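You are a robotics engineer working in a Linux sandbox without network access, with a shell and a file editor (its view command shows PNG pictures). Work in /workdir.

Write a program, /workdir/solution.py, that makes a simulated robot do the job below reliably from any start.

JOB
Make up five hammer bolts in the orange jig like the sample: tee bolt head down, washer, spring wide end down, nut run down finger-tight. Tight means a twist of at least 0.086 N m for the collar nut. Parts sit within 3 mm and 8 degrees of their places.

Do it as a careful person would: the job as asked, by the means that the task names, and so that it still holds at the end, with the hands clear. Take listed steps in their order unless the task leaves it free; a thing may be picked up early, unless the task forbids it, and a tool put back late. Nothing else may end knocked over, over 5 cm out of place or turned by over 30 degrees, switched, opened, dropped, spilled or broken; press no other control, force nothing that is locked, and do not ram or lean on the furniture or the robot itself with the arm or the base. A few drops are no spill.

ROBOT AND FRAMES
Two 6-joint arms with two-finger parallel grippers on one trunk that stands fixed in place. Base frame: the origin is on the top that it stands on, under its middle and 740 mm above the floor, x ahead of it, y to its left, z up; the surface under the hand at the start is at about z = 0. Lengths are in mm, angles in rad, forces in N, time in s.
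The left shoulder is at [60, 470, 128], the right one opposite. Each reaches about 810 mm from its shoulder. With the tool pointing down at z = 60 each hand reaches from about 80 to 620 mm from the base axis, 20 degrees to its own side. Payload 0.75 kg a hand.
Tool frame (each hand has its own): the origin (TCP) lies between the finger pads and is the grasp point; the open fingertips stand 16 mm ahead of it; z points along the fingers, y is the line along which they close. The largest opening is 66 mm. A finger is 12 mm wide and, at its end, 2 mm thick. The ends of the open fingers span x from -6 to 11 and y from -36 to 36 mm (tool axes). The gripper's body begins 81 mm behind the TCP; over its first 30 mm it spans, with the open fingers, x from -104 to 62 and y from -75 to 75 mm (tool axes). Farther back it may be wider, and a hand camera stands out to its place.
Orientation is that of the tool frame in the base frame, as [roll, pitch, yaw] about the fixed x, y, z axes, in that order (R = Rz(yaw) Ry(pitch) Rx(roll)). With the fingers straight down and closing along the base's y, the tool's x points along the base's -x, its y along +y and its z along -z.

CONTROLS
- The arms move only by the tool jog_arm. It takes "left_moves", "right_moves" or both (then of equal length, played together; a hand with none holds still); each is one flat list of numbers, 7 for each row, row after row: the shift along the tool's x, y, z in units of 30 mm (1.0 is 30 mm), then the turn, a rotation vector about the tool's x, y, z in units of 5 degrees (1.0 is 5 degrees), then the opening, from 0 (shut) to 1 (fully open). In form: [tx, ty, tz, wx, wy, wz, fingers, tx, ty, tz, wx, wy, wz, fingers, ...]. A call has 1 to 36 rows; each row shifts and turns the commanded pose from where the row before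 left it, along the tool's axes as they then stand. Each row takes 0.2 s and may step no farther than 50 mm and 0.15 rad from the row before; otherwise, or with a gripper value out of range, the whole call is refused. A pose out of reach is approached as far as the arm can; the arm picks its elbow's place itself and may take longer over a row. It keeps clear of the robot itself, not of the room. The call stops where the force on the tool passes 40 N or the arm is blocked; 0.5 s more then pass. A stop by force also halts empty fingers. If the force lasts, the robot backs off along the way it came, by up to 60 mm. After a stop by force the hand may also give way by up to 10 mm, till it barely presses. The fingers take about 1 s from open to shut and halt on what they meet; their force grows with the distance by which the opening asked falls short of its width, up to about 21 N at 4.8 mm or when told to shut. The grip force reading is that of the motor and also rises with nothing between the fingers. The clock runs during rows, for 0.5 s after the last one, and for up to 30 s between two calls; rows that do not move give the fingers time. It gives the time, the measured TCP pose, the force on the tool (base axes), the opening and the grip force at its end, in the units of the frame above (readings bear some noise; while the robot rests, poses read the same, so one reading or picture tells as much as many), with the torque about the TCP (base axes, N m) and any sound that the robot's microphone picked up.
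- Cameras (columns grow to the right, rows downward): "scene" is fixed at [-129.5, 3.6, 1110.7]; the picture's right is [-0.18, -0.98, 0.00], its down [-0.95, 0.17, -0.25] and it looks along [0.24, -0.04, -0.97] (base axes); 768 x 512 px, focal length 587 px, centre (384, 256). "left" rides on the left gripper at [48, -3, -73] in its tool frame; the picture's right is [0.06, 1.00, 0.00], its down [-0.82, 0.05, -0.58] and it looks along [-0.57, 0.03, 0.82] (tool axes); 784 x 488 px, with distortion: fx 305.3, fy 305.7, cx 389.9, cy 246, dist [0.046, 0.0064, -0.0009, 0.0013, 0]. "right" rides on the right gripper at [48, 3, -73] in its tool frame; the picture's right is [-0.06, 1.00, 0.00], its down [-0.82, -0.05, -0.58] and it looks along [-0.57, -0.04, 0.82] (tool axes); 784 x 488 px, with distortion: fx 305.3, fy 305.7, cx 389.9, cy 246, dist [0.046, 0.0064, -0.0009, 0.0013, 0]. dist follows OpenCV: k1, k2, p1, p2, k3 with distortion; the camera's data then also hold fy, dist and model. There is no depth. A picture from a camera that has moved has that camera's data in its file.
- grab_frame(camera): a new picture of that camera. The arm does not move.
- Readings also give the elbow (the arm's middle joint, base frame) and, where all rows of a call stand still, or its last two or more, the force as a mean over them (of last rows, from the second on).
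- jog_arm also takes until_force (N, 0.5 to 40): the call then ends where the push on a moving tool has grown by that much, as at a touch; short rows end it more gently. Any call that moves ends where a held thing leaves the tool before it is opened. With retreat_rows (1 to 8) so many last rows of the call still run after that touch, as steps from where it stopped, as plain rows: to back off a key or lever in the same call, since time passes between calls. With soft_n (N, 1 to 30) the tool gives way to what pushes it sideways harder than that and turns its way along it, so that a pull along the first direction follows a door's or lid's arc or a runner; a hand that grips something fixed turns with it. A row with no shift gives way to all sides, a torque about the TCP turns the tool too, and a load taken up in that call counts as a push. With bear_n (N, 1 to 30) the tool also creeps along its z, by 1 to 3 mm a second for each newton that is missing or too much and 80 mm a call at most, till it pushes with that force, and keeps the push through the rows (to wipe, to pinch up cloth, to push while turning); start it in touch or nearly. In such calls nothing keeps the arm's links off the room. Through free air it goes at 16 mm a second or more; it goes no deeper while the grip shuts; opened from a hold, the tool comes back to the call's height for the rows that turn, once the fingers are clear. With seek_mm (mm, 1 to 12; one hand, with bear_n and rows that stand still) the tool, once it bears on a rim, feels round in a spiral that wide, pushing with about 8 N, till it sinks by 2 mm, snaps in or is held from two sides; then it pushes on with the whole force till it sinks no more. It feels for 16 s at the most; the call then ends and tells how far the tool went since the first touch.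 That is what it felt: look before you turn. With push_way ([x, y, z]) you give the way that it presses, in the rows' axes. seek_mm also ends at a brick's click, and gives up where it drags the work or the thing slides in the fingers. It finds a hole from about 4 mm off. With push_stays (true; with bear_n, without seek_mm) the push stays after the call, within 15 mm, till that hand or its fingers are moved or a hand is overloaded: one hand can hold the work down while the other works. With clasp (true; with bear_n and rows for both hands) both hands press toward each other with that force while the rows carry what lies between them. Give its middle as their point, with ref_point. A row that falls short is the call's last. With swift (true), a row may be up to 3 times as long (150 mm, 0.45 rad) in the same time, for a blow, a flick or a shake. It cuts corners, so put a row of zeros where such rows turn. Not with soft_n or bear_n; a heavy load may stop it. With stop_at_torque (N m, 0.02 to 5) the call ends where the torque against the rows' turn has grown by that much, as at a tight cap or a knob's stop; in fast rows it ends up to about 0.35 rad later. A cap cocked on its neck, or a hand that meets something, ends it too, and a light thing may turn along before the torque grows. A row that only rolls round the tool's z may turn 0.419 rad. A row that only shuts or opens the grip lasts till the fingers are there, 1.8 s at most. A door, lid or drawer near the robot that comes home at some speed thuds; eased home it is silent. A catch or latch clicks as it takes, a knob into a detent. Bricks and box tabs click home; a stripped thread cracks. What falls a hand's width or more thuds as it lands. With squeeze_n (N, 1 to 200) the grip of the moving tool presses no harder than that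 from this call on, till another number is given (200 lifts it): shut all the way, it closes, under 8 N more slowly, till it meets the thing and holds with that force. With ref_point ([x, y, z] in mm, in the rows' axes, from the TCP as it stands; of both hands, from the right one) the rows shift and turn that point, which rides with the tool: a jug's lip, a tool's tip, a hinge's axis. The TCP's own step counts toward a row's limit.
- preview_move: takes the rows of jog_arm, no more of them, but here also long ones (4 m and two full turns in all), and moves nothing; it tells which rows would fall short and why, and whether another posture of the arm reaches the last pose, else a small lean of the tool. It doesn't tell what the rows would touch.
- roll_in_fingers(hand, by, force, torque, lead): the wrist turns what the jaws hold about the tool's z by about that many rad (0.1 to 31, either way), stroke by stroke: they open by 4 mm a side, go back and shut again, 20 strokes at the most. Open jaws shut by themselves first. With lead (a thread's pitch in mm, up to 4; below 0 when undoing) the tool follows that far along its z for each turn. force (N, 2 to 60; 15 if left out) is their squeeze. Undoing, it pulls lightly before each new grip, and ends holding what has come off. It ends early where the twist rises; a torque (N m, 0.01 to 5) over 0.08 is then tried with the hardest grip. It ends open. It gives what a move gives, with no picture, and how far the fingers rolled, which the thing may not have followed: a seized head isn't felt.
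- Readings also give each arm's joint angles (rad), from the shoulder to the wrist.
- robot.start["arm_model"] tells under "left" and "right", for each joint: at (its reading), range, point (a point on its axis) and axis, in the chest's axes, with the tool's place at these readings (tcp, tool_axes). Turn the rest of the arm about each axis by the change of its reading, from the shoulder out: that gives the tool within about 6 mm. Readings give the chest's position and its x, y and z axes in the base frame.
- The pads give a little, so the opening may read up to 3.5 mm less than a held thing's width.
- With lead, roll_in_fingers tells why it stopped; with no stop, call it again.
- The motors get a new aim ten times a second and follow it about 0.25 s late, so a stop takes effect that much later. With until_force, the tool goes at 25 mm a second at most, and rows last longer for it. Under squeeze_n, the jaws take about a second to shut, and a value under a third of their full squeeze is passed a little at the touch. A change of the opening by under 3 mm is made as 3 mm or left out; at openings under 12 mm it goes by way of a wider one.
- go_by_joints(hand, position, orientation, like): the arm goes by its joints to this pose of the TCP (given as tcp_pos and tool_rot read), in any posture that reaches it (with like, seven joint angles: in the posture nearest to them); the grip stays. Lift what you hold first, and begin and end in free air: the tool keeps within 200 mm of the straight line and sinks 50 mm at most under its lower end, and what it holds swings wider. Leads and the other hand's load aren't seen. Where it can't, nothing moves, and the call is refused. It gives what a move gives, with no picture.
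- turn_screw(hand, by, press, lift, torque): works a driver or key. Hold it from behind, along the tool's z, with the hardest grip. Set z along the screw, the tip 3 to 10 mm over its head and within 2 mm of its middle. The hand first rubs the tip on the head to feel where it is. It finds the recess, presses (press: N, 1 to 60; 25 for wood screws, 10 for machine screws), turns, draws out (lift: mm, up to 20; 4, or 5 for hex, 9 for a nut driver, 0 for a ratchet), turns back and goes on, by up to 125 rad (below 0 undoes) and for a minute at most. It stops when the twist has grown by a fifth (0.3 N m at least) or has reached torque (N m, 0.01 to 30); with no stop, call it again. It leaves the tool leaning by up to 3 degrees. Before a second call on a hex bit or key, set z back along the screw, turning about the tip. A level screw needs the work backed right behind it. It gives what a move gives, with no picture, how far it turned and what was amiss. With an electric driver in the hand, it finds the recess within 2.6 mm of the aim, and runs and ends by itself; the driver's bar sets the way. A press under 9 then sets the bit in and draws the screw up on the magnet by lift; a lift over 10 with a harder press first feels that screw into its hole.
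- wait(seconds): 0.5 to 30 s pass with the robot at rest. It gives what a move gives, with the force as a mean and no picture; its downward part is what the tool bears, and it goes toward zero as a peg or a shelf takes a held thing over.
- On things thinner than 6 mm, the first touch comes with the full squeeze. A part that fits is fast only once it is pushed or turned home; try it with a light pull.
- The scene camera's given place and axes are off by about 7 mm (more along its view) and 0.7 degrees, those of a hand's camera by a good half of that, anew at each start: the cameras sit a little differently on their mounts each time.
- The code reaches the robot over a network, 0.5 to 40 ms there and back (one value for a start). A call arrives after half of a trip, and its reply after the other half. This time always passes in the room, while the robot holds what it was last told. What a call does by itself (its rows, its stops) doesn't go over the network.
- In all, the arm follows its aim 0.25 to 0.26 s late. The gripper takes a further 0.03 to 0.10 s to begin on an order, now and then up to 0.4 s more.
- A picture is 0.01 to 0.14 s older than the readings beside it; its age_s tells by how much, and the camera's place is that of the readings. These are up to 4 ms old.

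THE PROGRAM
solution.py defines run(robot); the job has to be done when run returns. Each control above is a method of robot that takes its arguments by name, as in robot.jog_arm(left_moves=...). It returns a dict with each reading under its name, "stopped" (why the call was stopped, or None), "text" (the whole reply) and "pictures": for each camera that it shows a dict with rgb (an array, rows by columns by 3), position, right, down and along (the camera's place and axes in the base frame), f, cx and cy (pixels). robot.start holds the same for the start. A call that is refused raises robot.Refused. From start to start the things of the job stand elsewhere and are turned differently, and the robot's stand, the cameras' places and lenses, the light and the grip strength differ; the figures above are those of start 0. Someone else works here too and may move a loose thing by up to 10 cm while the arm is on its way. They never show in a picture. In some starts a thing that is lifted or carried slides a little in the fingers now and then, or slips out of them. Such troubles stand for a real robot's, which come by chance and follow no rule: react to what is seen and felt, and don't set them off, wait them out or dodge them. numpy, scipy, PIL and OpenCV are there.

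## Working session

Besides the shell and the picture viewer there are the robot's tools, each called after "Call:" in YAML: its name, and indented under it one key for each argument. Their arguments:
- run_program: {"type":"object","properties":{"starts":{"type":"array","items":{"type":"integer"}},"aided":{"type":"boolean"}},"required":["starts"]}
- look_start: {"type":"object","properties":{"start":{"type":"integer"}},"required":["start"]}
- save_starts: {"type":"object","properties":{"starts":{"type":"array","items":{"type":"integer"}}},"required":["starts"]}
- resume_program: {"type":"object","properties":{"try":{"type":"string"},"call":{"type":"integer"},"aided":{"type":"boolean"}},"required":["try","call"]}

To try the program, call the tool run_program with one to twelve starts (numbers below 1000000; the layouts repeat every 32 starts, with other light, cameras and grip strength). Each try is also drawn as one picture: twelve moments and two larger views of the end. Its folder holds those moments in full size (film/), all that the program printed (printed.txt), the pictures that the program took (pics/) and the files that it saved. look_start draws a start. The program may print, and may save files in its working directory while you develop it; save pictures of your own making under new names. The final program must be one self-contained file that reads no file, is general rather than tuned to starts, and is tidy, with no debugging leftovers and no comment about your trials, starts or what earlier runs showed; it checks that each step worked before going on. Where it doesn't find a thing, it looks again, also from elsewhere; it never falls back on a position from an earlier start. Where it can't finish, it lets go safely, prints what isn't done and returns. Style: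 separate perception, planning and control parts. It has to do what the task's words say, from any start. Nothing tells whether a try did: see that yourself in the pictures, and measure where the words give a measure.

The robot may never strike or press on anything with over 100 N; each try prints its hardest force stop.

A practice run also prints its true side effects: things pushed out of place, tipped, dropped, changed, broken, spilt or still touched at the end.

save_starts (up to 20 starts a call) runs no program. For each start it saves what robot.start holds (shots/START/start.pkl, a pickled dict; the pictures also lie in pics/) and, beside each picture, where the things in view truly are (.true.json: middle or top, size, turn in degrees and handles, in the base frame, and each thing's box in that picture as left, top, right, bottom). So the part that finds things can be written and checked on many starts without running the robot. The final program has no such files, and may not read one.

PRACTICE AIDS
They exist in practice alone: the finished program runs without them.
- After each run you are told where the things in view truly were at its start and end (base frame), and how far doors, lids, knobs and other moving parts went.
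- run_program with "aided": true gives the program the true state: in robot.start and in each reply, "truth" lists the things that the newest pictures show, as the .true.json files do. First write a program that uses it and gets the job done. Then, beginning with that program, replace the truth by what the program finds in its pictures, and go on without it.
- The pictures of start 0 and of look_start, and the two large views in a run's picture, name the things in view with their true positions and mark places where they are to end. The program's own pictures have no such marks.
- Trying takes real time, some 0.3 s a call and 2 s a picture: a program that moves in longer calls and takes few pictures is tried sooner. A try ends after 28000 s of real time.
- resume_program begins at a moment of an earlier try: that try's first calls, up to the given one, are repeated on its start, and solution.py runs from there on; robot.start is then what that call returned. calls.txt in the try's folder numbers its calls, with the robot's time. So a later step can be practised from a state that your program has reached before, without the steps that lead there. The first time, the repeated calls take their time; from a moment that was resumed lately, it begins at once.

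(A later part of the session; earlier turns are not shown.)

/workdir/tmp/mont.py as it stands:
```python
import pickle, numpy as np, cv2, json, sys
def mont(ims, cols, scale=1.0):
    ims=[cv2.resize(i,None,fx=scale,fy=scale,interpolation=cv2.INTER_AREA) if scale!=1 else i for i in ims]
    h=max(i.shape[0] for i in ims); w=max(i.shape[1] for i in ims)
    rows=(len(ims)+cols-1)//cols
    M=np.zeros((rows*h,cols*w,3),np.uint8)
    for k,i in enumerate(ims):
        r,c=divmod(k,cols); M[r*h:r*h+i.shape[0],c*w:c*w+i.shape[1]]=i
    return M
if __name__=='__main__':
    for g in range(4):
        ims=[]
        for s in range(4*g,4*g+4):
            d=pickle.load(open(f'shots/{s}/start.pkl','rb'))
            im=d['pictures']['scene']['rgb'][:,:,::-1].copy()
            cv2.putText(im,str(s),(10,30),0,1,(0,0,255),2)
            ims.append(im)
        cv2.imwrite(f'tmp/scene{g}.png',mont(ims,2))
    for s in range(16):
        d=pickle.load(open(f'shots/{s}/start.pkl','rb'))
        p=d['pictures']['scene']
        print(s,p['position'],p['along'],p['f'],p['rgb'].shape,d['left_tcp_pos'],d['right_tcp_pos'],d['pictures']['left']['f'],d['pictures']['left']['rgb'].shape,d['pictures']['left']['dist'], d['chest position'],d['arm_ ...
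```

View /workdir/tmp/scene0.png

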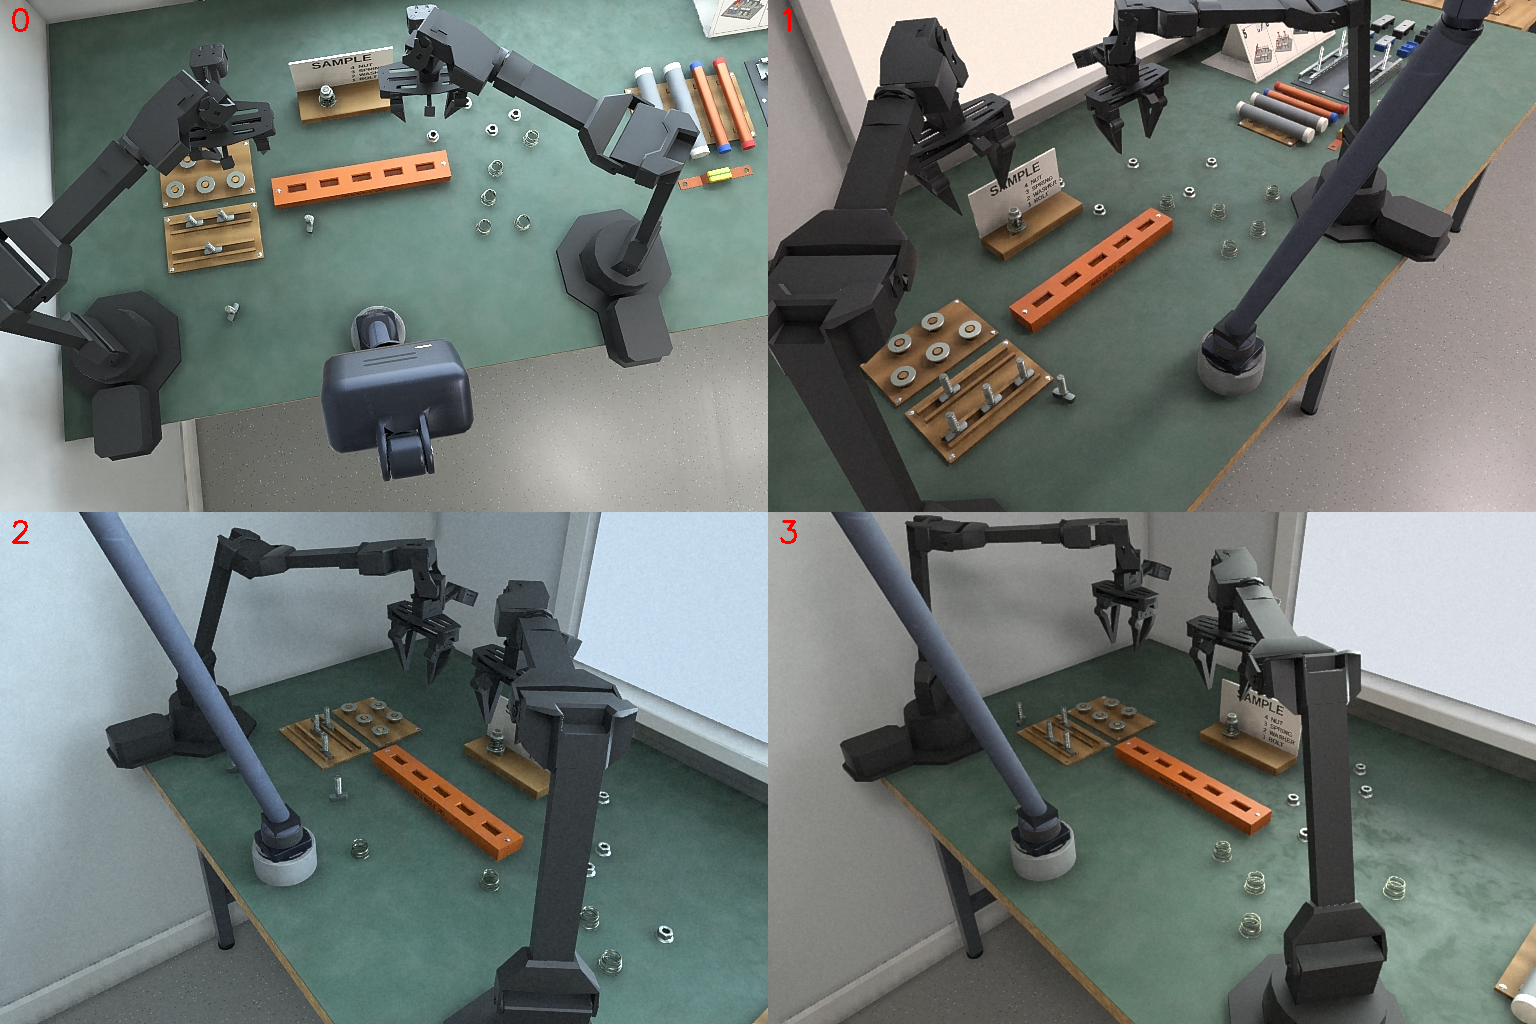

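View /workdir/tmp/scene1.png

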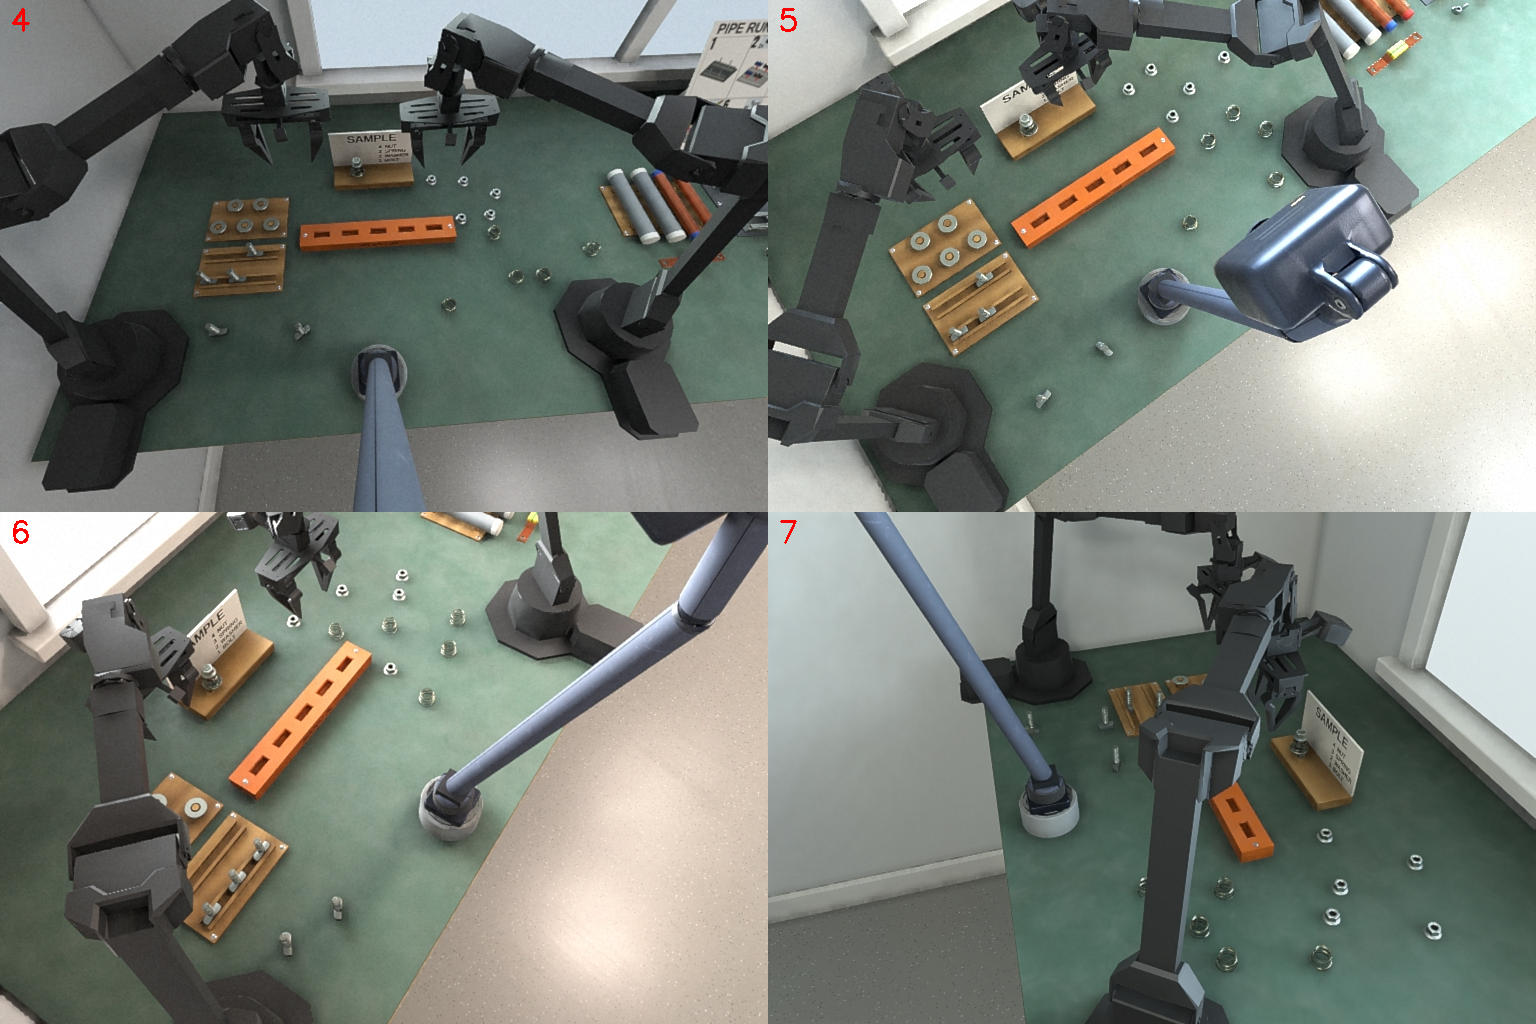

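View /workdir/tmp/scene2.png

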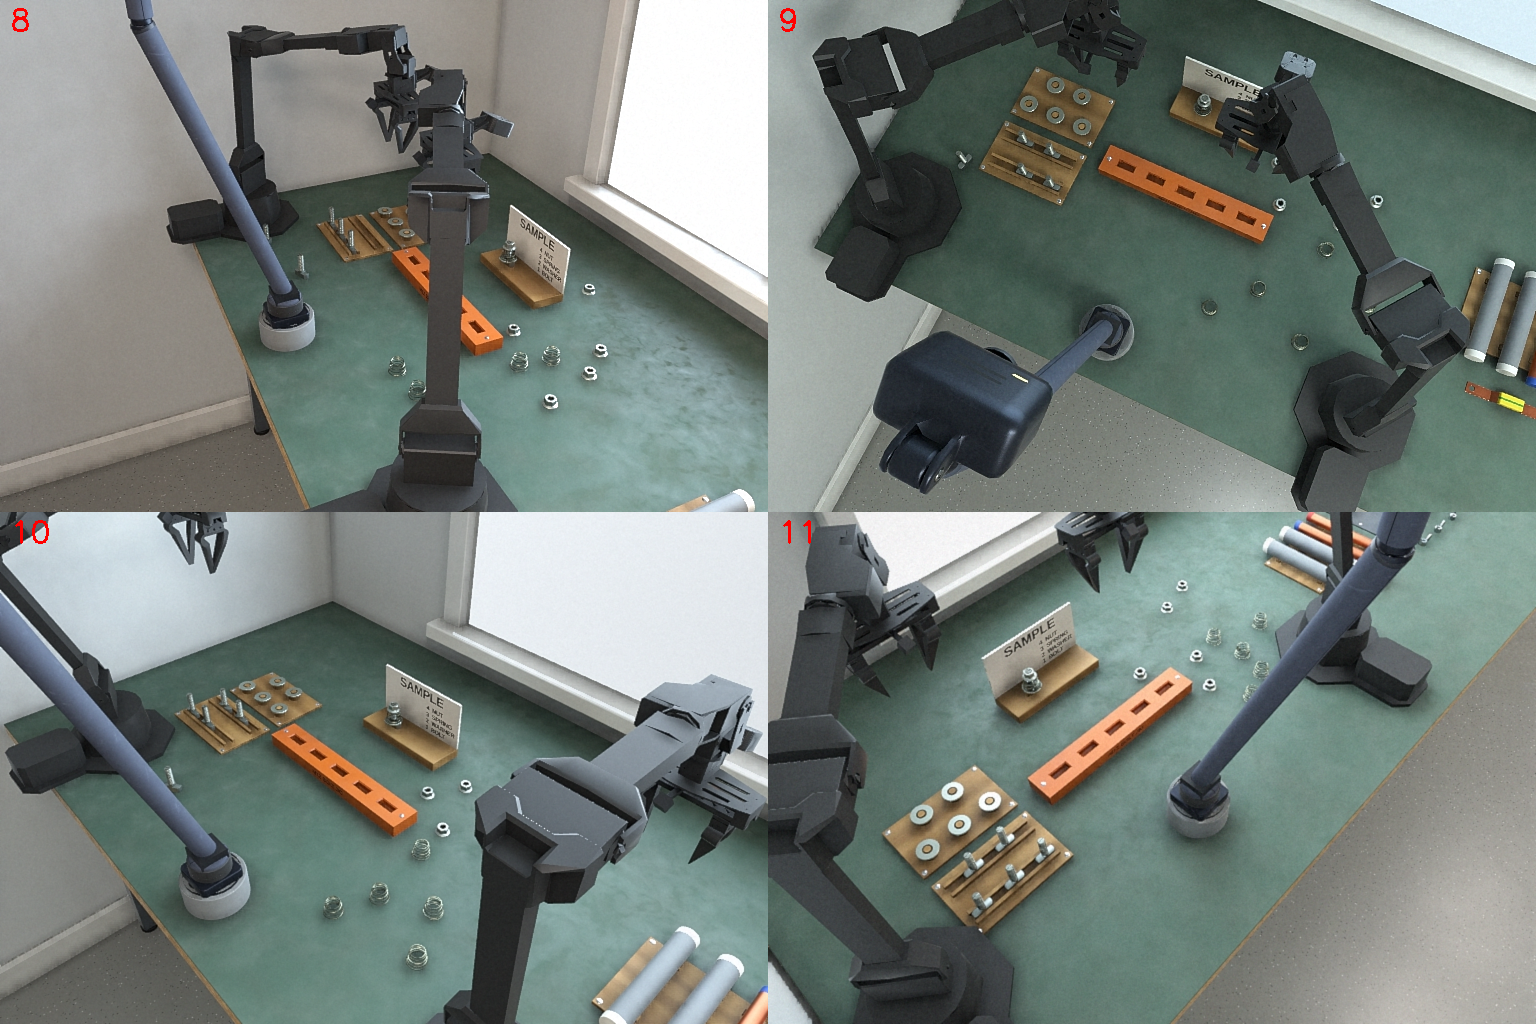

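View /workdir/tmp/scene3.png

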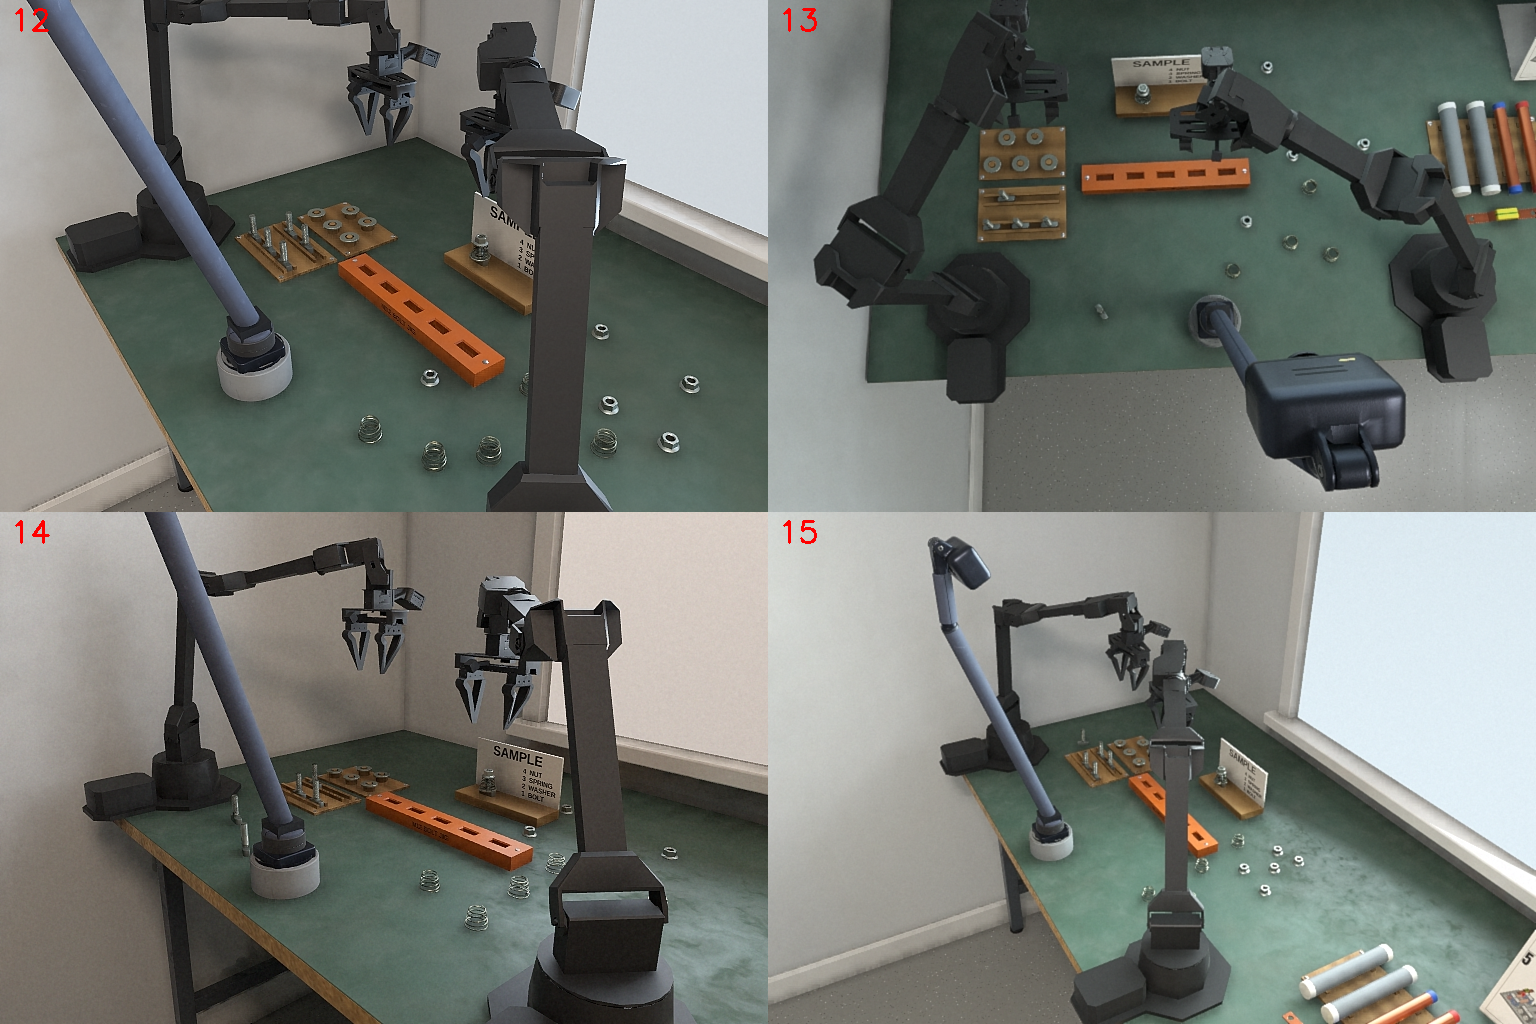

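Call:
save_starts:
  starts: [16,17,18,19,20,21,22,23,24,25,26,27,28,29,30,31]

```text
shots/16: start.pkl, pics/000_scene.true.json, pics/000_right.true.json, pics/000_left.true.json
shots/17: start.pkl, pics/000_scene.true.json, pics/000_right.true.json, pics/000_left.true.json
shots/18: start.pkl, pics/000_scene.true.json, pics/000_right.true.json, pics/000_left.true.json
shots/19: start.pkl, pics/000_scene.true.json, pics/000_right.true.json, pics/000_left.true.json
shots/20: start.pkl, pics/000_scene.true.json, pics/000_right.true.json, pics/000_left.true.json
shots/21: start.pkl, pics/000_scene.true.json, pics/000_right.true.json, pics/000_left.true.json
shots/22: start.pkl, pics/000_scene.true.json, pics/000_right.true.json, pics/000_left.true.json
shots/23: start.pkl, pics/000_scene.true.json, pics/000_right.true.json, pics/000_left.true.json
shots/24: start.pkl, pics/000_scene.true.json, pics/000_right.true.json, pics/000_left.true.json
shots/25: start.pkl, pics/000_scene.true.json, pics/000_right.true.json, pics/000_left.true.json
shots/26: start.pkl, pics/000_scene.true.json, pics/000_right.true.json, pics/000_left.true.json
shots/27: start.pkl, pics/000_scene.true.json, pics/000_right.true.json, pics/000_left.true.json
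shots/28: start.pkl, pics/000_scene.true.json, pics/000_right.true.json, pics/000_left.true.json
shots/29: start.pkl, pics/000_scene.true.json, pics/000_right.true.json, pics/000_left.true.json
shots/30: start.pkl, pics/000_scene.true.json, pics/000_right.true.json, pics/000_left.true.json
shots/31: start.pkl, pics/000_scene.true.json, pics/000_right.true.json, pics/000_left.true.json
```

View /workdir/tmp/scene4.png

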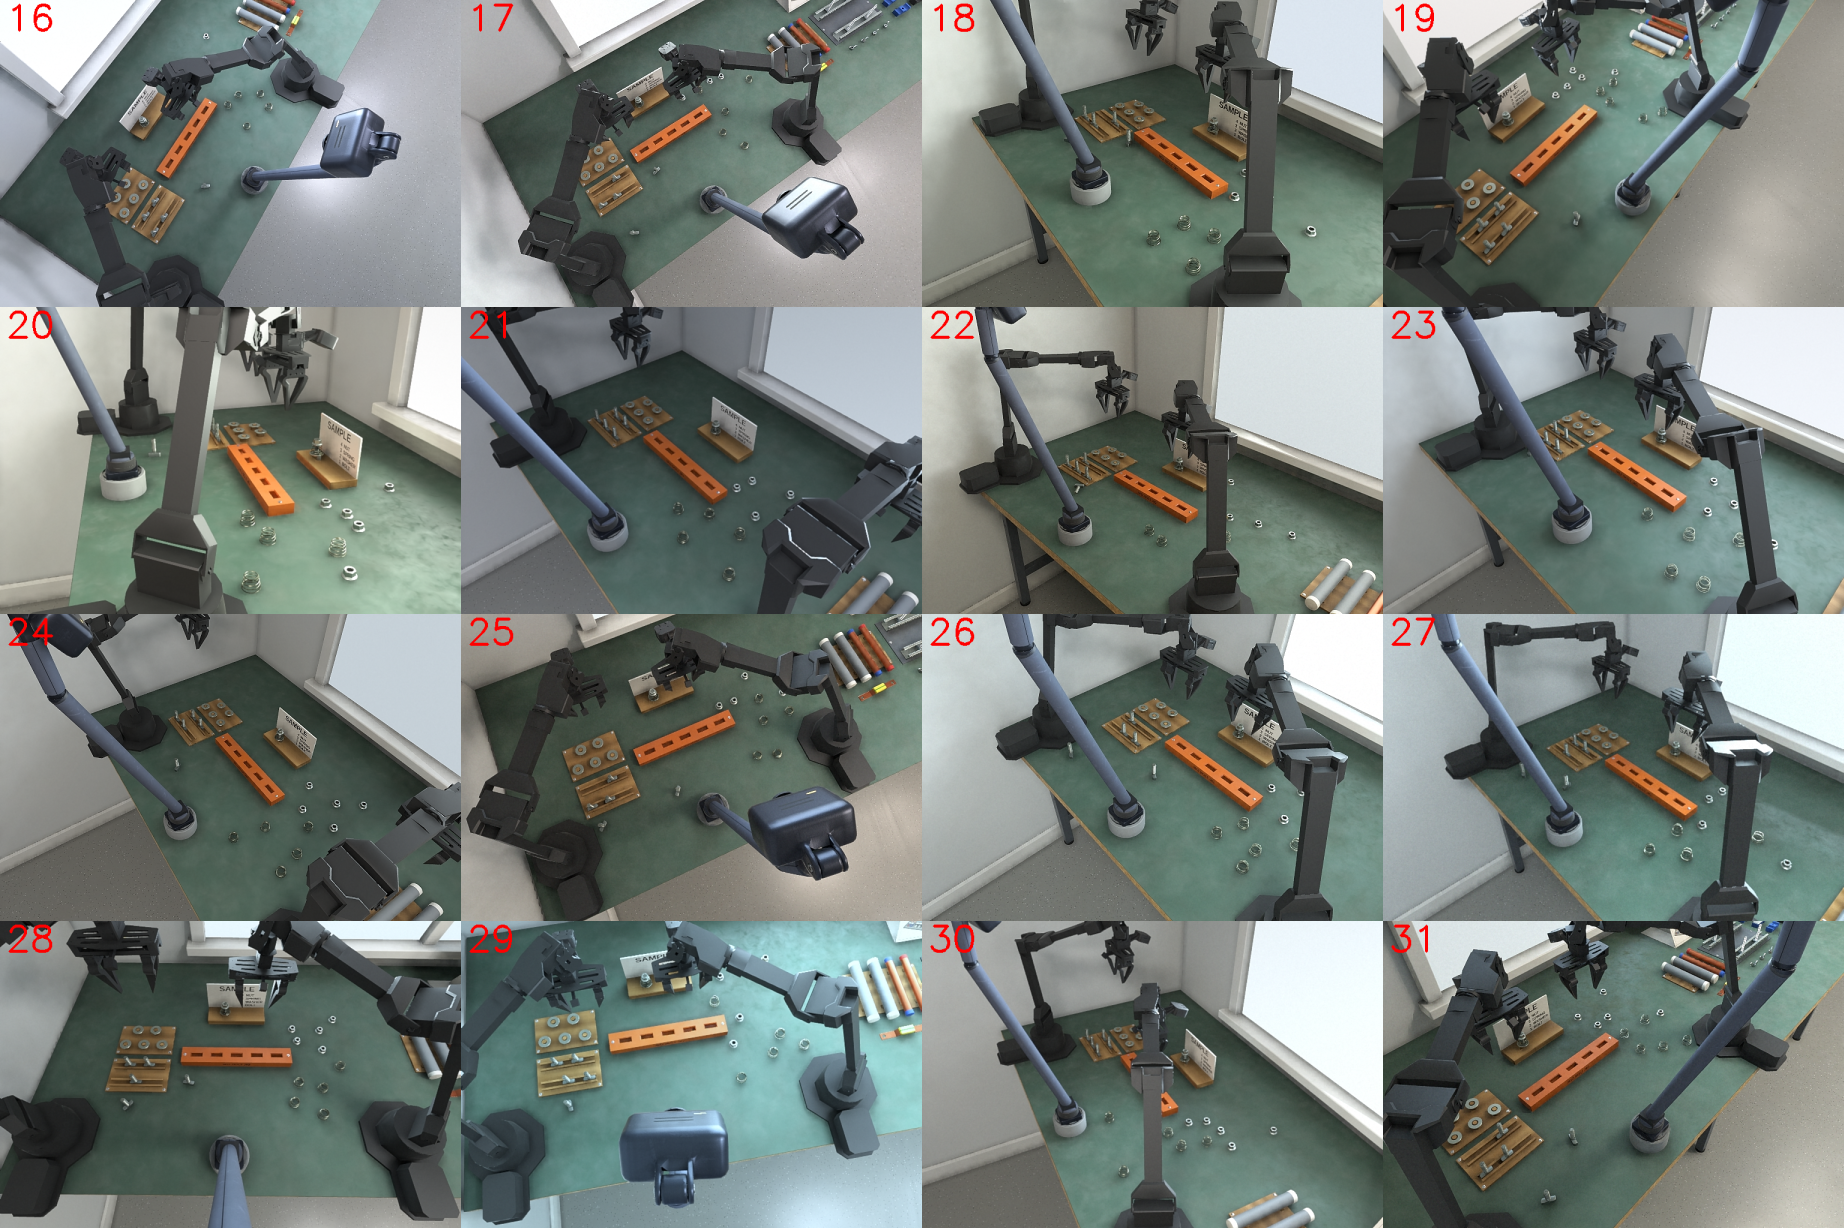

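```bash
cd /workdir; cat > solution.py <<'EOF'
import numpy as np, pickle, os, time
from scipy.spatial.transform import Rotation as Rot
LOG=[]
DOWN=np.diag([-1.,1,-1])
def Rz(a): return Rot.from_euler('z',a,degrees=True).as_matrix()
class A:
    def __init__(s,robot,side):
        s.r=robot; s.side=side; s.last=robot.start; s.open=1.0
    def pose(s):
        return np.array(s.last[s.side+'_tcp_pos']),Rot.from_euler('xyz',s.last[s.side+'_tool_rot']).as_matrix()
    def call(s,name,**k):
        o=getattr(s.r,name)(**k); LOG.append((name,k,o))
        if s.side+'_tcp_pos' in o: s.last=o
        return o
    def rel(s,d,w=(0,0,0),n=1,**k):
        row=list(np.array(d)/30/n)+list(np.array(w)/5/n)+[s.open]
        o=s.call('jog_arm',**{s.side+'_moves':[float(x) for x in row*n]},**k)
        return o
    def goto(s,p,R):
        p0,R0=s.pose(); p=np.array(p,float)
        w=Rot.from_matrix(R0.T@R).as_rotvec()
        n=int(max(1,np.ceil(np.linalg.norm(p-p0)/30),np.ceil(np.linalg.norm(w)/0.12)))
        rows=[];Rk=R0
        for i in range(n):
            rows+=list(Rk.T@(p-p0)/n/30)+list(np.degrees(w)/n/5)+[s.open]
            Rk=Rk@Rot.from_rotvec(w/n).as_matrix()
        o=s.call('jog_arm',**{s.side+'_moves':[float(x) for x in rows]})
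        p1,R1=s.pose()
        print(s.side,'goto',p,'err',np.round(p1-p,1),np.round(np.degrees(Rot.from_matrix(R1@R.T).as_rotvec()),2),o['stopped'],o['clock'],list(o['pictures']))
        return o
    def pic(s):
        return s.call('grab_frame',camera=s.side)
def run(robot):
    print(os.getcwd(),os.listdir('.'),[x for x in dir(robot) if not x.startswith('_')])
    L=A(robot,'left');R=A(robot,'right')
    t=time.time()
    o=L.rel([0,0,0]); print(o['text']); print(time.time()-t)
    for i in range(3):
        o=L.rel([0,0,0]); print(L.pose()[0])
    t=time.time();o=L.pic(); print(o['text'],list(o.keys())); print(time.time()-t)
    R.goto([300,-300,200],DOWN)
    L.goto([300,100,120],DOWN); L.goto([300,100,120],DOWN); L.pic()
    for d in [1,1,1,1,1,1,-1,-1,-1,-1,-1,-1]:
        L.rel([d,0,0]); print(d,L.pose()[0],L.last['left_joint angles'],L.last['left_wrist_force'])
    L.goto([300,60,70],DOWN); L.pic()
    L.goto([300,60,70],DOWN@Rz(-60)); L.pic()
    L.goto([300,60,140],DOWN); L.pic()
    L.goto([400,50,140],DOWN); L.pic()
    L.goto([410,60,90],DOWN); L.pic()
    L.goto([380,200,140],DOWN)
    L.goto([350,285,70],DOWN); L.pic()
    L.goto([280,285,110],DOWN); L.pic()
    L.goto([215,285,90],DOWN); L.pic()
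    L.open=0;L.rel([0,0,0]);L.pic()
    L.open=0.5;L.rel([0,0,0]);L.pic()
    R.goto([288,-289,60],DOWN); R.pic()
    R.goto([381,-179,100],DOWN); 
    R.goto([381,-179,45],DOWN); R.pic()
    R.open=0;R.rel([0,0,0]);R.pic()
    pickle.dump(LOG,open('log.pkl','wb'))
EOF
```

```text
(no output)
```

Call:
run_program:
  starts: [0]
  aided: true

```text
start 0: the program ran to its end; ended at 38 s after 49 calls; force stops 0; side effects: none; picture: runs/004_start0/film.png
truly, at the start (base frame, mm): tee bolt middle [91.0, 261.0, 26.0], turned -32.0 degrees; wide washer middle [350.0, 345.0, 20.0], turned -90.0 degrees; cone spring middle [172.0, -239.0, 12.0], turned -70.0 degrees; tee bolt middle [215.0, 285.0, 32.0], turned -90.0 degrees; wide washer middle [350.0, 285.0, 20.0], turned -90.0 degrees; cone spring middle [168.0, -316.0, 12.0], turned 15.0 degrees; tee bolt middle [237.0, 94.0, 26.0], turned 165.0 degrees; wide washer middle [350.0, 225.0, 20.0], turned -90.0 degrees; cone spring middle [340.0, -375.0, 12.0], turned 51.0 degrees; tee bolt middle [275.0, 315.0, 32.0], turned -90.0 degrees; wide washer middle [410.0, 315.0, 20.0], turned -90.0 degrees; cone spring middle [288.0, -289.0, 12.0], turned 147.0 degrees; tee bolt middle [275.0, 255.0, 32.0], turned -90.0 degrees; wide washer middle [410.0, 255.0, 20.0], turned -90.0 degrees; cone spring middle [230.0, -262.0, 12.0], turned -172.0 degrees; collar nut middle [381.0, -179.0, 7.0], turned 128.0 degrees
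truly, at the end (base frame, mm): tee bolt middle [91.0, 261.0, 26.0], turned -32.0 degrees; cone spring middle [172.0, -239.0, 12.0], turned -70.0 degrees; tee bolt middle [215.0, 285.0, 32.0], turned -90.0 degrees; wide washer middle [350.0, 285.0, 20.0], turned -90.0 degrees; cone spring middle [168.0, -316.0, 12.0], turned 15.0 degrees; tee bolt middle [237.0, 94.0, 26.0], turned 165.0 degrees; wide washer middle [350.0, 225.0, 20.0], turned -90.0 degrees; cone spring middle [340.0, -375.0, 12.0], turned 51.0 degrees; tee bolt middle [275.0, 315.0, 32.0], turned -90.0 degrees; wide washer middle [410.0, 315.0, 20.0], turned -90.0 degrees; cone spring middle [288.0, -289.0, 12.0], turned 147.0 degrees; tee bolt middle [275.0, 255.0, 32.0], turned -90.0 degrees; wide washer middle [410.0, 255.0, 20.0], turned -90.0 degrees; cone spring middle [230.0, -262.0, 12.0], turned -172.0 degrees; collar nut middle [381.0, -179.0, 7.0], turned 128.0 degrees; collar nut middle [374.0, -301.0, 7.0], turned 83.0 degrees
0.2, 127.9]
chest axes: [[1.0, 0.0, 0.0], [0.0, 1.0, 0.0], [0.0, 0.0, 1.0]]
0.1970210075378418
[303.7 183.8 250.2]
[303.7 183.8 250.3]
[303.7 183.7 250.3]
taken ['stopped', 'text', 'taken', 'truth', 'pictures']
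0.5286438465118408
right goto [ 300. -300.  200.] err [ 0.2  0.2 -1.2] [-0.09  0.69 -0.03] None 4.7 []
left goto [300. 100. 120.] err [0.1 0.4 6.3] [-0.38 -0.52  0.09] None 6.4 []
left goto [300. 100. 120.] err [-0.7 -0.9 -1.6] [0.09 0.17 0.21] None 7.1 []
1 [299.3  99.1 118. ] [0.997, 0.325, 0.0, 1.503, 0.003, 1.319, 0.998] [-2.4, 4.3, 0.1]
1 [299.2  99.1 117.9] [0.997, 0.325, 0.0, 1.503, 0.003, 1.319, 0.998] [-2.0, 4.0, 0.8]
1 [298.7  98.5 117.7] [0.998, 0.325, 0.0, 1.503, 0.003, 1.319, 0.998] [0.3, -0.2, 1.8]
1 [297.3  98.1 117. ] [1.002, 0.325, 0.0, 1.504, 0.003, 1.319, 1.0] [2.4, -1.9, 4.0]
1 [296.   98.9 116.1] [1.004, 0.325, 0.0, 1.508, 0.003, 1.319, 1.002] [2.7, -3.5, 3.6]
1 [295.5  98.5 116. ] [1.005, 0.325, 0.0, 1.51, 0.003, 1.319, 1.004] [2.3, -2.4, 2.7]
-1 [295.1  99.2 115.3] [1.005, 0.325, 0.0, 1.511, 0.003, 1.319, 1.004] [0.0, 1.3, 2.8]
-1 [295.1  99.2 115.2] [1.005, 0.325, 0.0, 1.511, 0.003, 1.319, 1.004] [-0.6, -0.5, 2.3]
-1 [295.4  99.3 115.1] [1.004, 0.325, 0.0, 1.511, 0.003, 1.319, 1.004] [-4.0, 5.2, -0.9]
-1 [296.2  99.7 114.9] [1.002, 0.325, 0.0, 1.511, 0.003, 1.319, 1.002] [-2.3, 1.9, -0.3]
-1 [297.1 100.1 115. ] [1.0, 0.325, 0.0, 1.51, 0.003, 1.319, 0.998] [-5.7, 8.3, -2.2]
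-1 [298.   99.8 115.8] [0.998, 0.326, 0.0, 1.506, 0.003, 1.319, 0.998] [-7.3, 8.6, -1.1]
left goto [300.  60.  70.] err [-0.2  1.3  1.3] [0.32 0.4  0.09] None 17.0 []
left goto [300.  60.  70.] err [ 1.6 -2.3  1. ] [-0.54 -0.12 -0.38] None 19.4 []
left goto [300.  60. 140.] err [ -0.8   1.4 -19.8] [1.92 0.7  0.6 ] None 21.7 []
left goto [400.  50. 140.] err [ 0.4 -2.4 22.9] [-1.87 -0.91 -0.34] None 23.1 []
left goto [410.  60.  90.] err [-1.1 -2.   5.2] [-0.61 -0.23  0.2 ] None 24.2 []
left goto [380. 200. 140.] err [  2.1   0.3 -18.5] [ 1.24  1.72 -0.11] None 26.1 []
left goto [350. 285.  70.] err [ 0.6 -0.4  4.2] [-0.21 -0.11 -0.38] None 27.4 []
left goto [280. 285. 110.] err [ 1.8  0.3 -1.9] [-0.66 -0.86  0.32] None 28.6 []
left goto [215. 285.  90.] err [-0.6  3.2  2.1] [ 0.49 -0.12 -0.21] None 29.8 []
right goto [ 288. -289.   60.] err [ 1.1  1.7 11.9] [ 0.78 -1.03 -0.2 ] None 34.0 []
right goto [ 381. -179.  100.] err [ -3.8  -3.4 -11.3] [-0.09  0.11  0.09] None 35.6 []
right goto [ 381. -179.   45.] err [4.2 3.5 6.9] [-0.03 -0.    0.09] None 36.5 []
```

```bash
cd /workdir; ls runs/004_start0 runs/004_start0/pics runs/004_start0/film; head -c 1800 runs/004_start0/printed.txt; head -5 runs/004_start0/calls.txt | cut -c1-300
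```

```text
runs/004_start0:
calls.txt
film
film.png
log.pkl
pics
printed.txt
solution.py

runs/004_start0/film:
00_0s.png
01_6s.png
02_6s.png
03_12s.png
04_17s.png
05_17s.png
06_23s.png
07_23s.png
08_29s.png
09_34s.png
10_34s.png
11_38s.png

runs/004_start0/pics:
000_left.json
000_left.png
000_right.json
000_right.png
000_scene.json
000_scene.png
005_left.json
005_left.png
010_left.json
010_left.png
026_left.json
026_left.png
028_left.json
028_left.png
030_left.json
030_left.png
033_left.json
033_left.png
035_left.json
035_left.png
038_left.json
038_left.png
041_left.json
041_left.png
043_left.json
043_left.png
045_left.json
045_left.png
047_left.json
047_left.png
050_right.json
050_right.png
053_right.json
053_right.png
055_right.json
055_right.png
/workdir/runs/004_start0 ['.link', 'solution.py', 'printed.txt', 'pics'] ['Refused', 'start']
clock: 0.8
left_tcp_pos: [303.7, 183.9, 250.1]
left_tool_rot: [3.133, -0.005, 3.14]
left_wrist_force: [-2.0, 2.2, -2.3]
left_mean force: [-1.19, 1.88, -1.77]
left_torque: [-0.17, -0.02, -0.02]
left_gripper_width: 66.0
left_grasp_force: 0.1
left_joint angles: [0.866, 0.065, 0.0, 1.417, -0.002, 1.669, 0.864]
left_elbow: [111.1, 410.0, 424.0]
right_tcp_pos: [328.2, -133.3, 217.0]
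right_tool_rot: [-3.132, -0.007, -3.14]
right_wrist_force: [-1.4, -2.7, -2.1]
right_mean force: [-1.24, -1.46, -1.13]
right_torque: [0.05, -0.08, 0.0]
right_gripper_width: 66.0
right_grasp_force: 0.0
right_joint angles: [0.899, 0.255, 0.0, 1.271, 0.0, 1.628, 0.897]
right_elbow: [142.9, -366.1, 403.0]
left joints allow a turn about the tool's z of: [3.84, -2.094]
chest position: [0.1, -0.2, 127.9]
chest axes: [[1.0, 0.0, 0.0], [0.0, 1.0, 0.0], [0.0, 0.0, 1.0]]
0.1970210075378418
[303.7 183.8 250.2]
[303.7 183.8 250.3]
[303.7 183.7 250.3]
taken ['stopped', 'text', 'taken', 'truth', 'pictures']
0.5286438465118408
right goto [ 300. -300.  200.] err [ 0.2  0.2 -1.2] [-0.09  0.69 -0.03] None 4.7 []
left goto [300. 100. 120.] err [0.1 0.4 6.3] [-0.38 -0.52  0.09] None 6.4 []
left goto [300. 100. 120.] err [-0.7 -0.9 -1.6] [0.09 0.17 0.21] None 7.1 []
1 [299.3  99.1 118. ] [0.997, 0.325, 0.0, 1.503, 0.003, 1.319, 0.998] [-2.4, 4.3, 0.1]
1 [299.2  99.1 117.9] [0.997, 0.325, 0.0, 1.503, 0.003, 1.319, 0.998] [-2.0, 4.0, 0.8]
1 [298.7  98.5 117.7] [0.998, 0.325, 0.0, 1.503, 0.003, 1.319, 0.998] [0.3, -0.2, 1.8]
1 [297.3  98.1 117. ] [1.002, 0.325, 0.0, 1.504, 0.003, 1.319, 1.0] [2.4, -1.9, 4.0]
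1 [296.   98.9 116.1] [1.004, 0.325, 0.0, 1.508, 0.003, 1.319, 1.002] [2.7, -3.5, 3.6]
1 [295.5  98.5 116. ] [1.005, 0.325, 1 0.8 s jog_arm
2 1.5 s jog_arm
3 2.2 s jog_arm
4 2.9 s jog_arm
5 3.0 s grab_frame
```

```bash
cd /workdir; cat > tmp/mt.py <<'EOF'
import sys,cv2,os; sys.path.insert(0,'/workdir/tmp')
from mont import mont
# usage: mt.py out cols scale files...
out,cols,sc=sys.argv[1],int(sys.argv[2]),float(sys.argv[3])
ims=[]
for f in sys.argv[4:]:
    im=cv2.imread(f); cv2.putText(im,os.path.basename(f)[:-4],(5,25),0,0.8,(0,0,255),2); ims.append(im)
cv2.imwrite(out,mont(ims,cols,sc))
EOF
P=runs/004_start0/pics; python3 tmp/mt.py tmp/a.png 2 1 $P/026_left.png $P/028_left.png $P/030_left.png $P/035_left.png $P/038_left.png $P/043_left.png;  python3 tmp/mt.py tmp/b.png 2 1 $P/045_left.png $P/050_right.png $P/053_right.png $P/055_right.png
```

```text
(no output)
```

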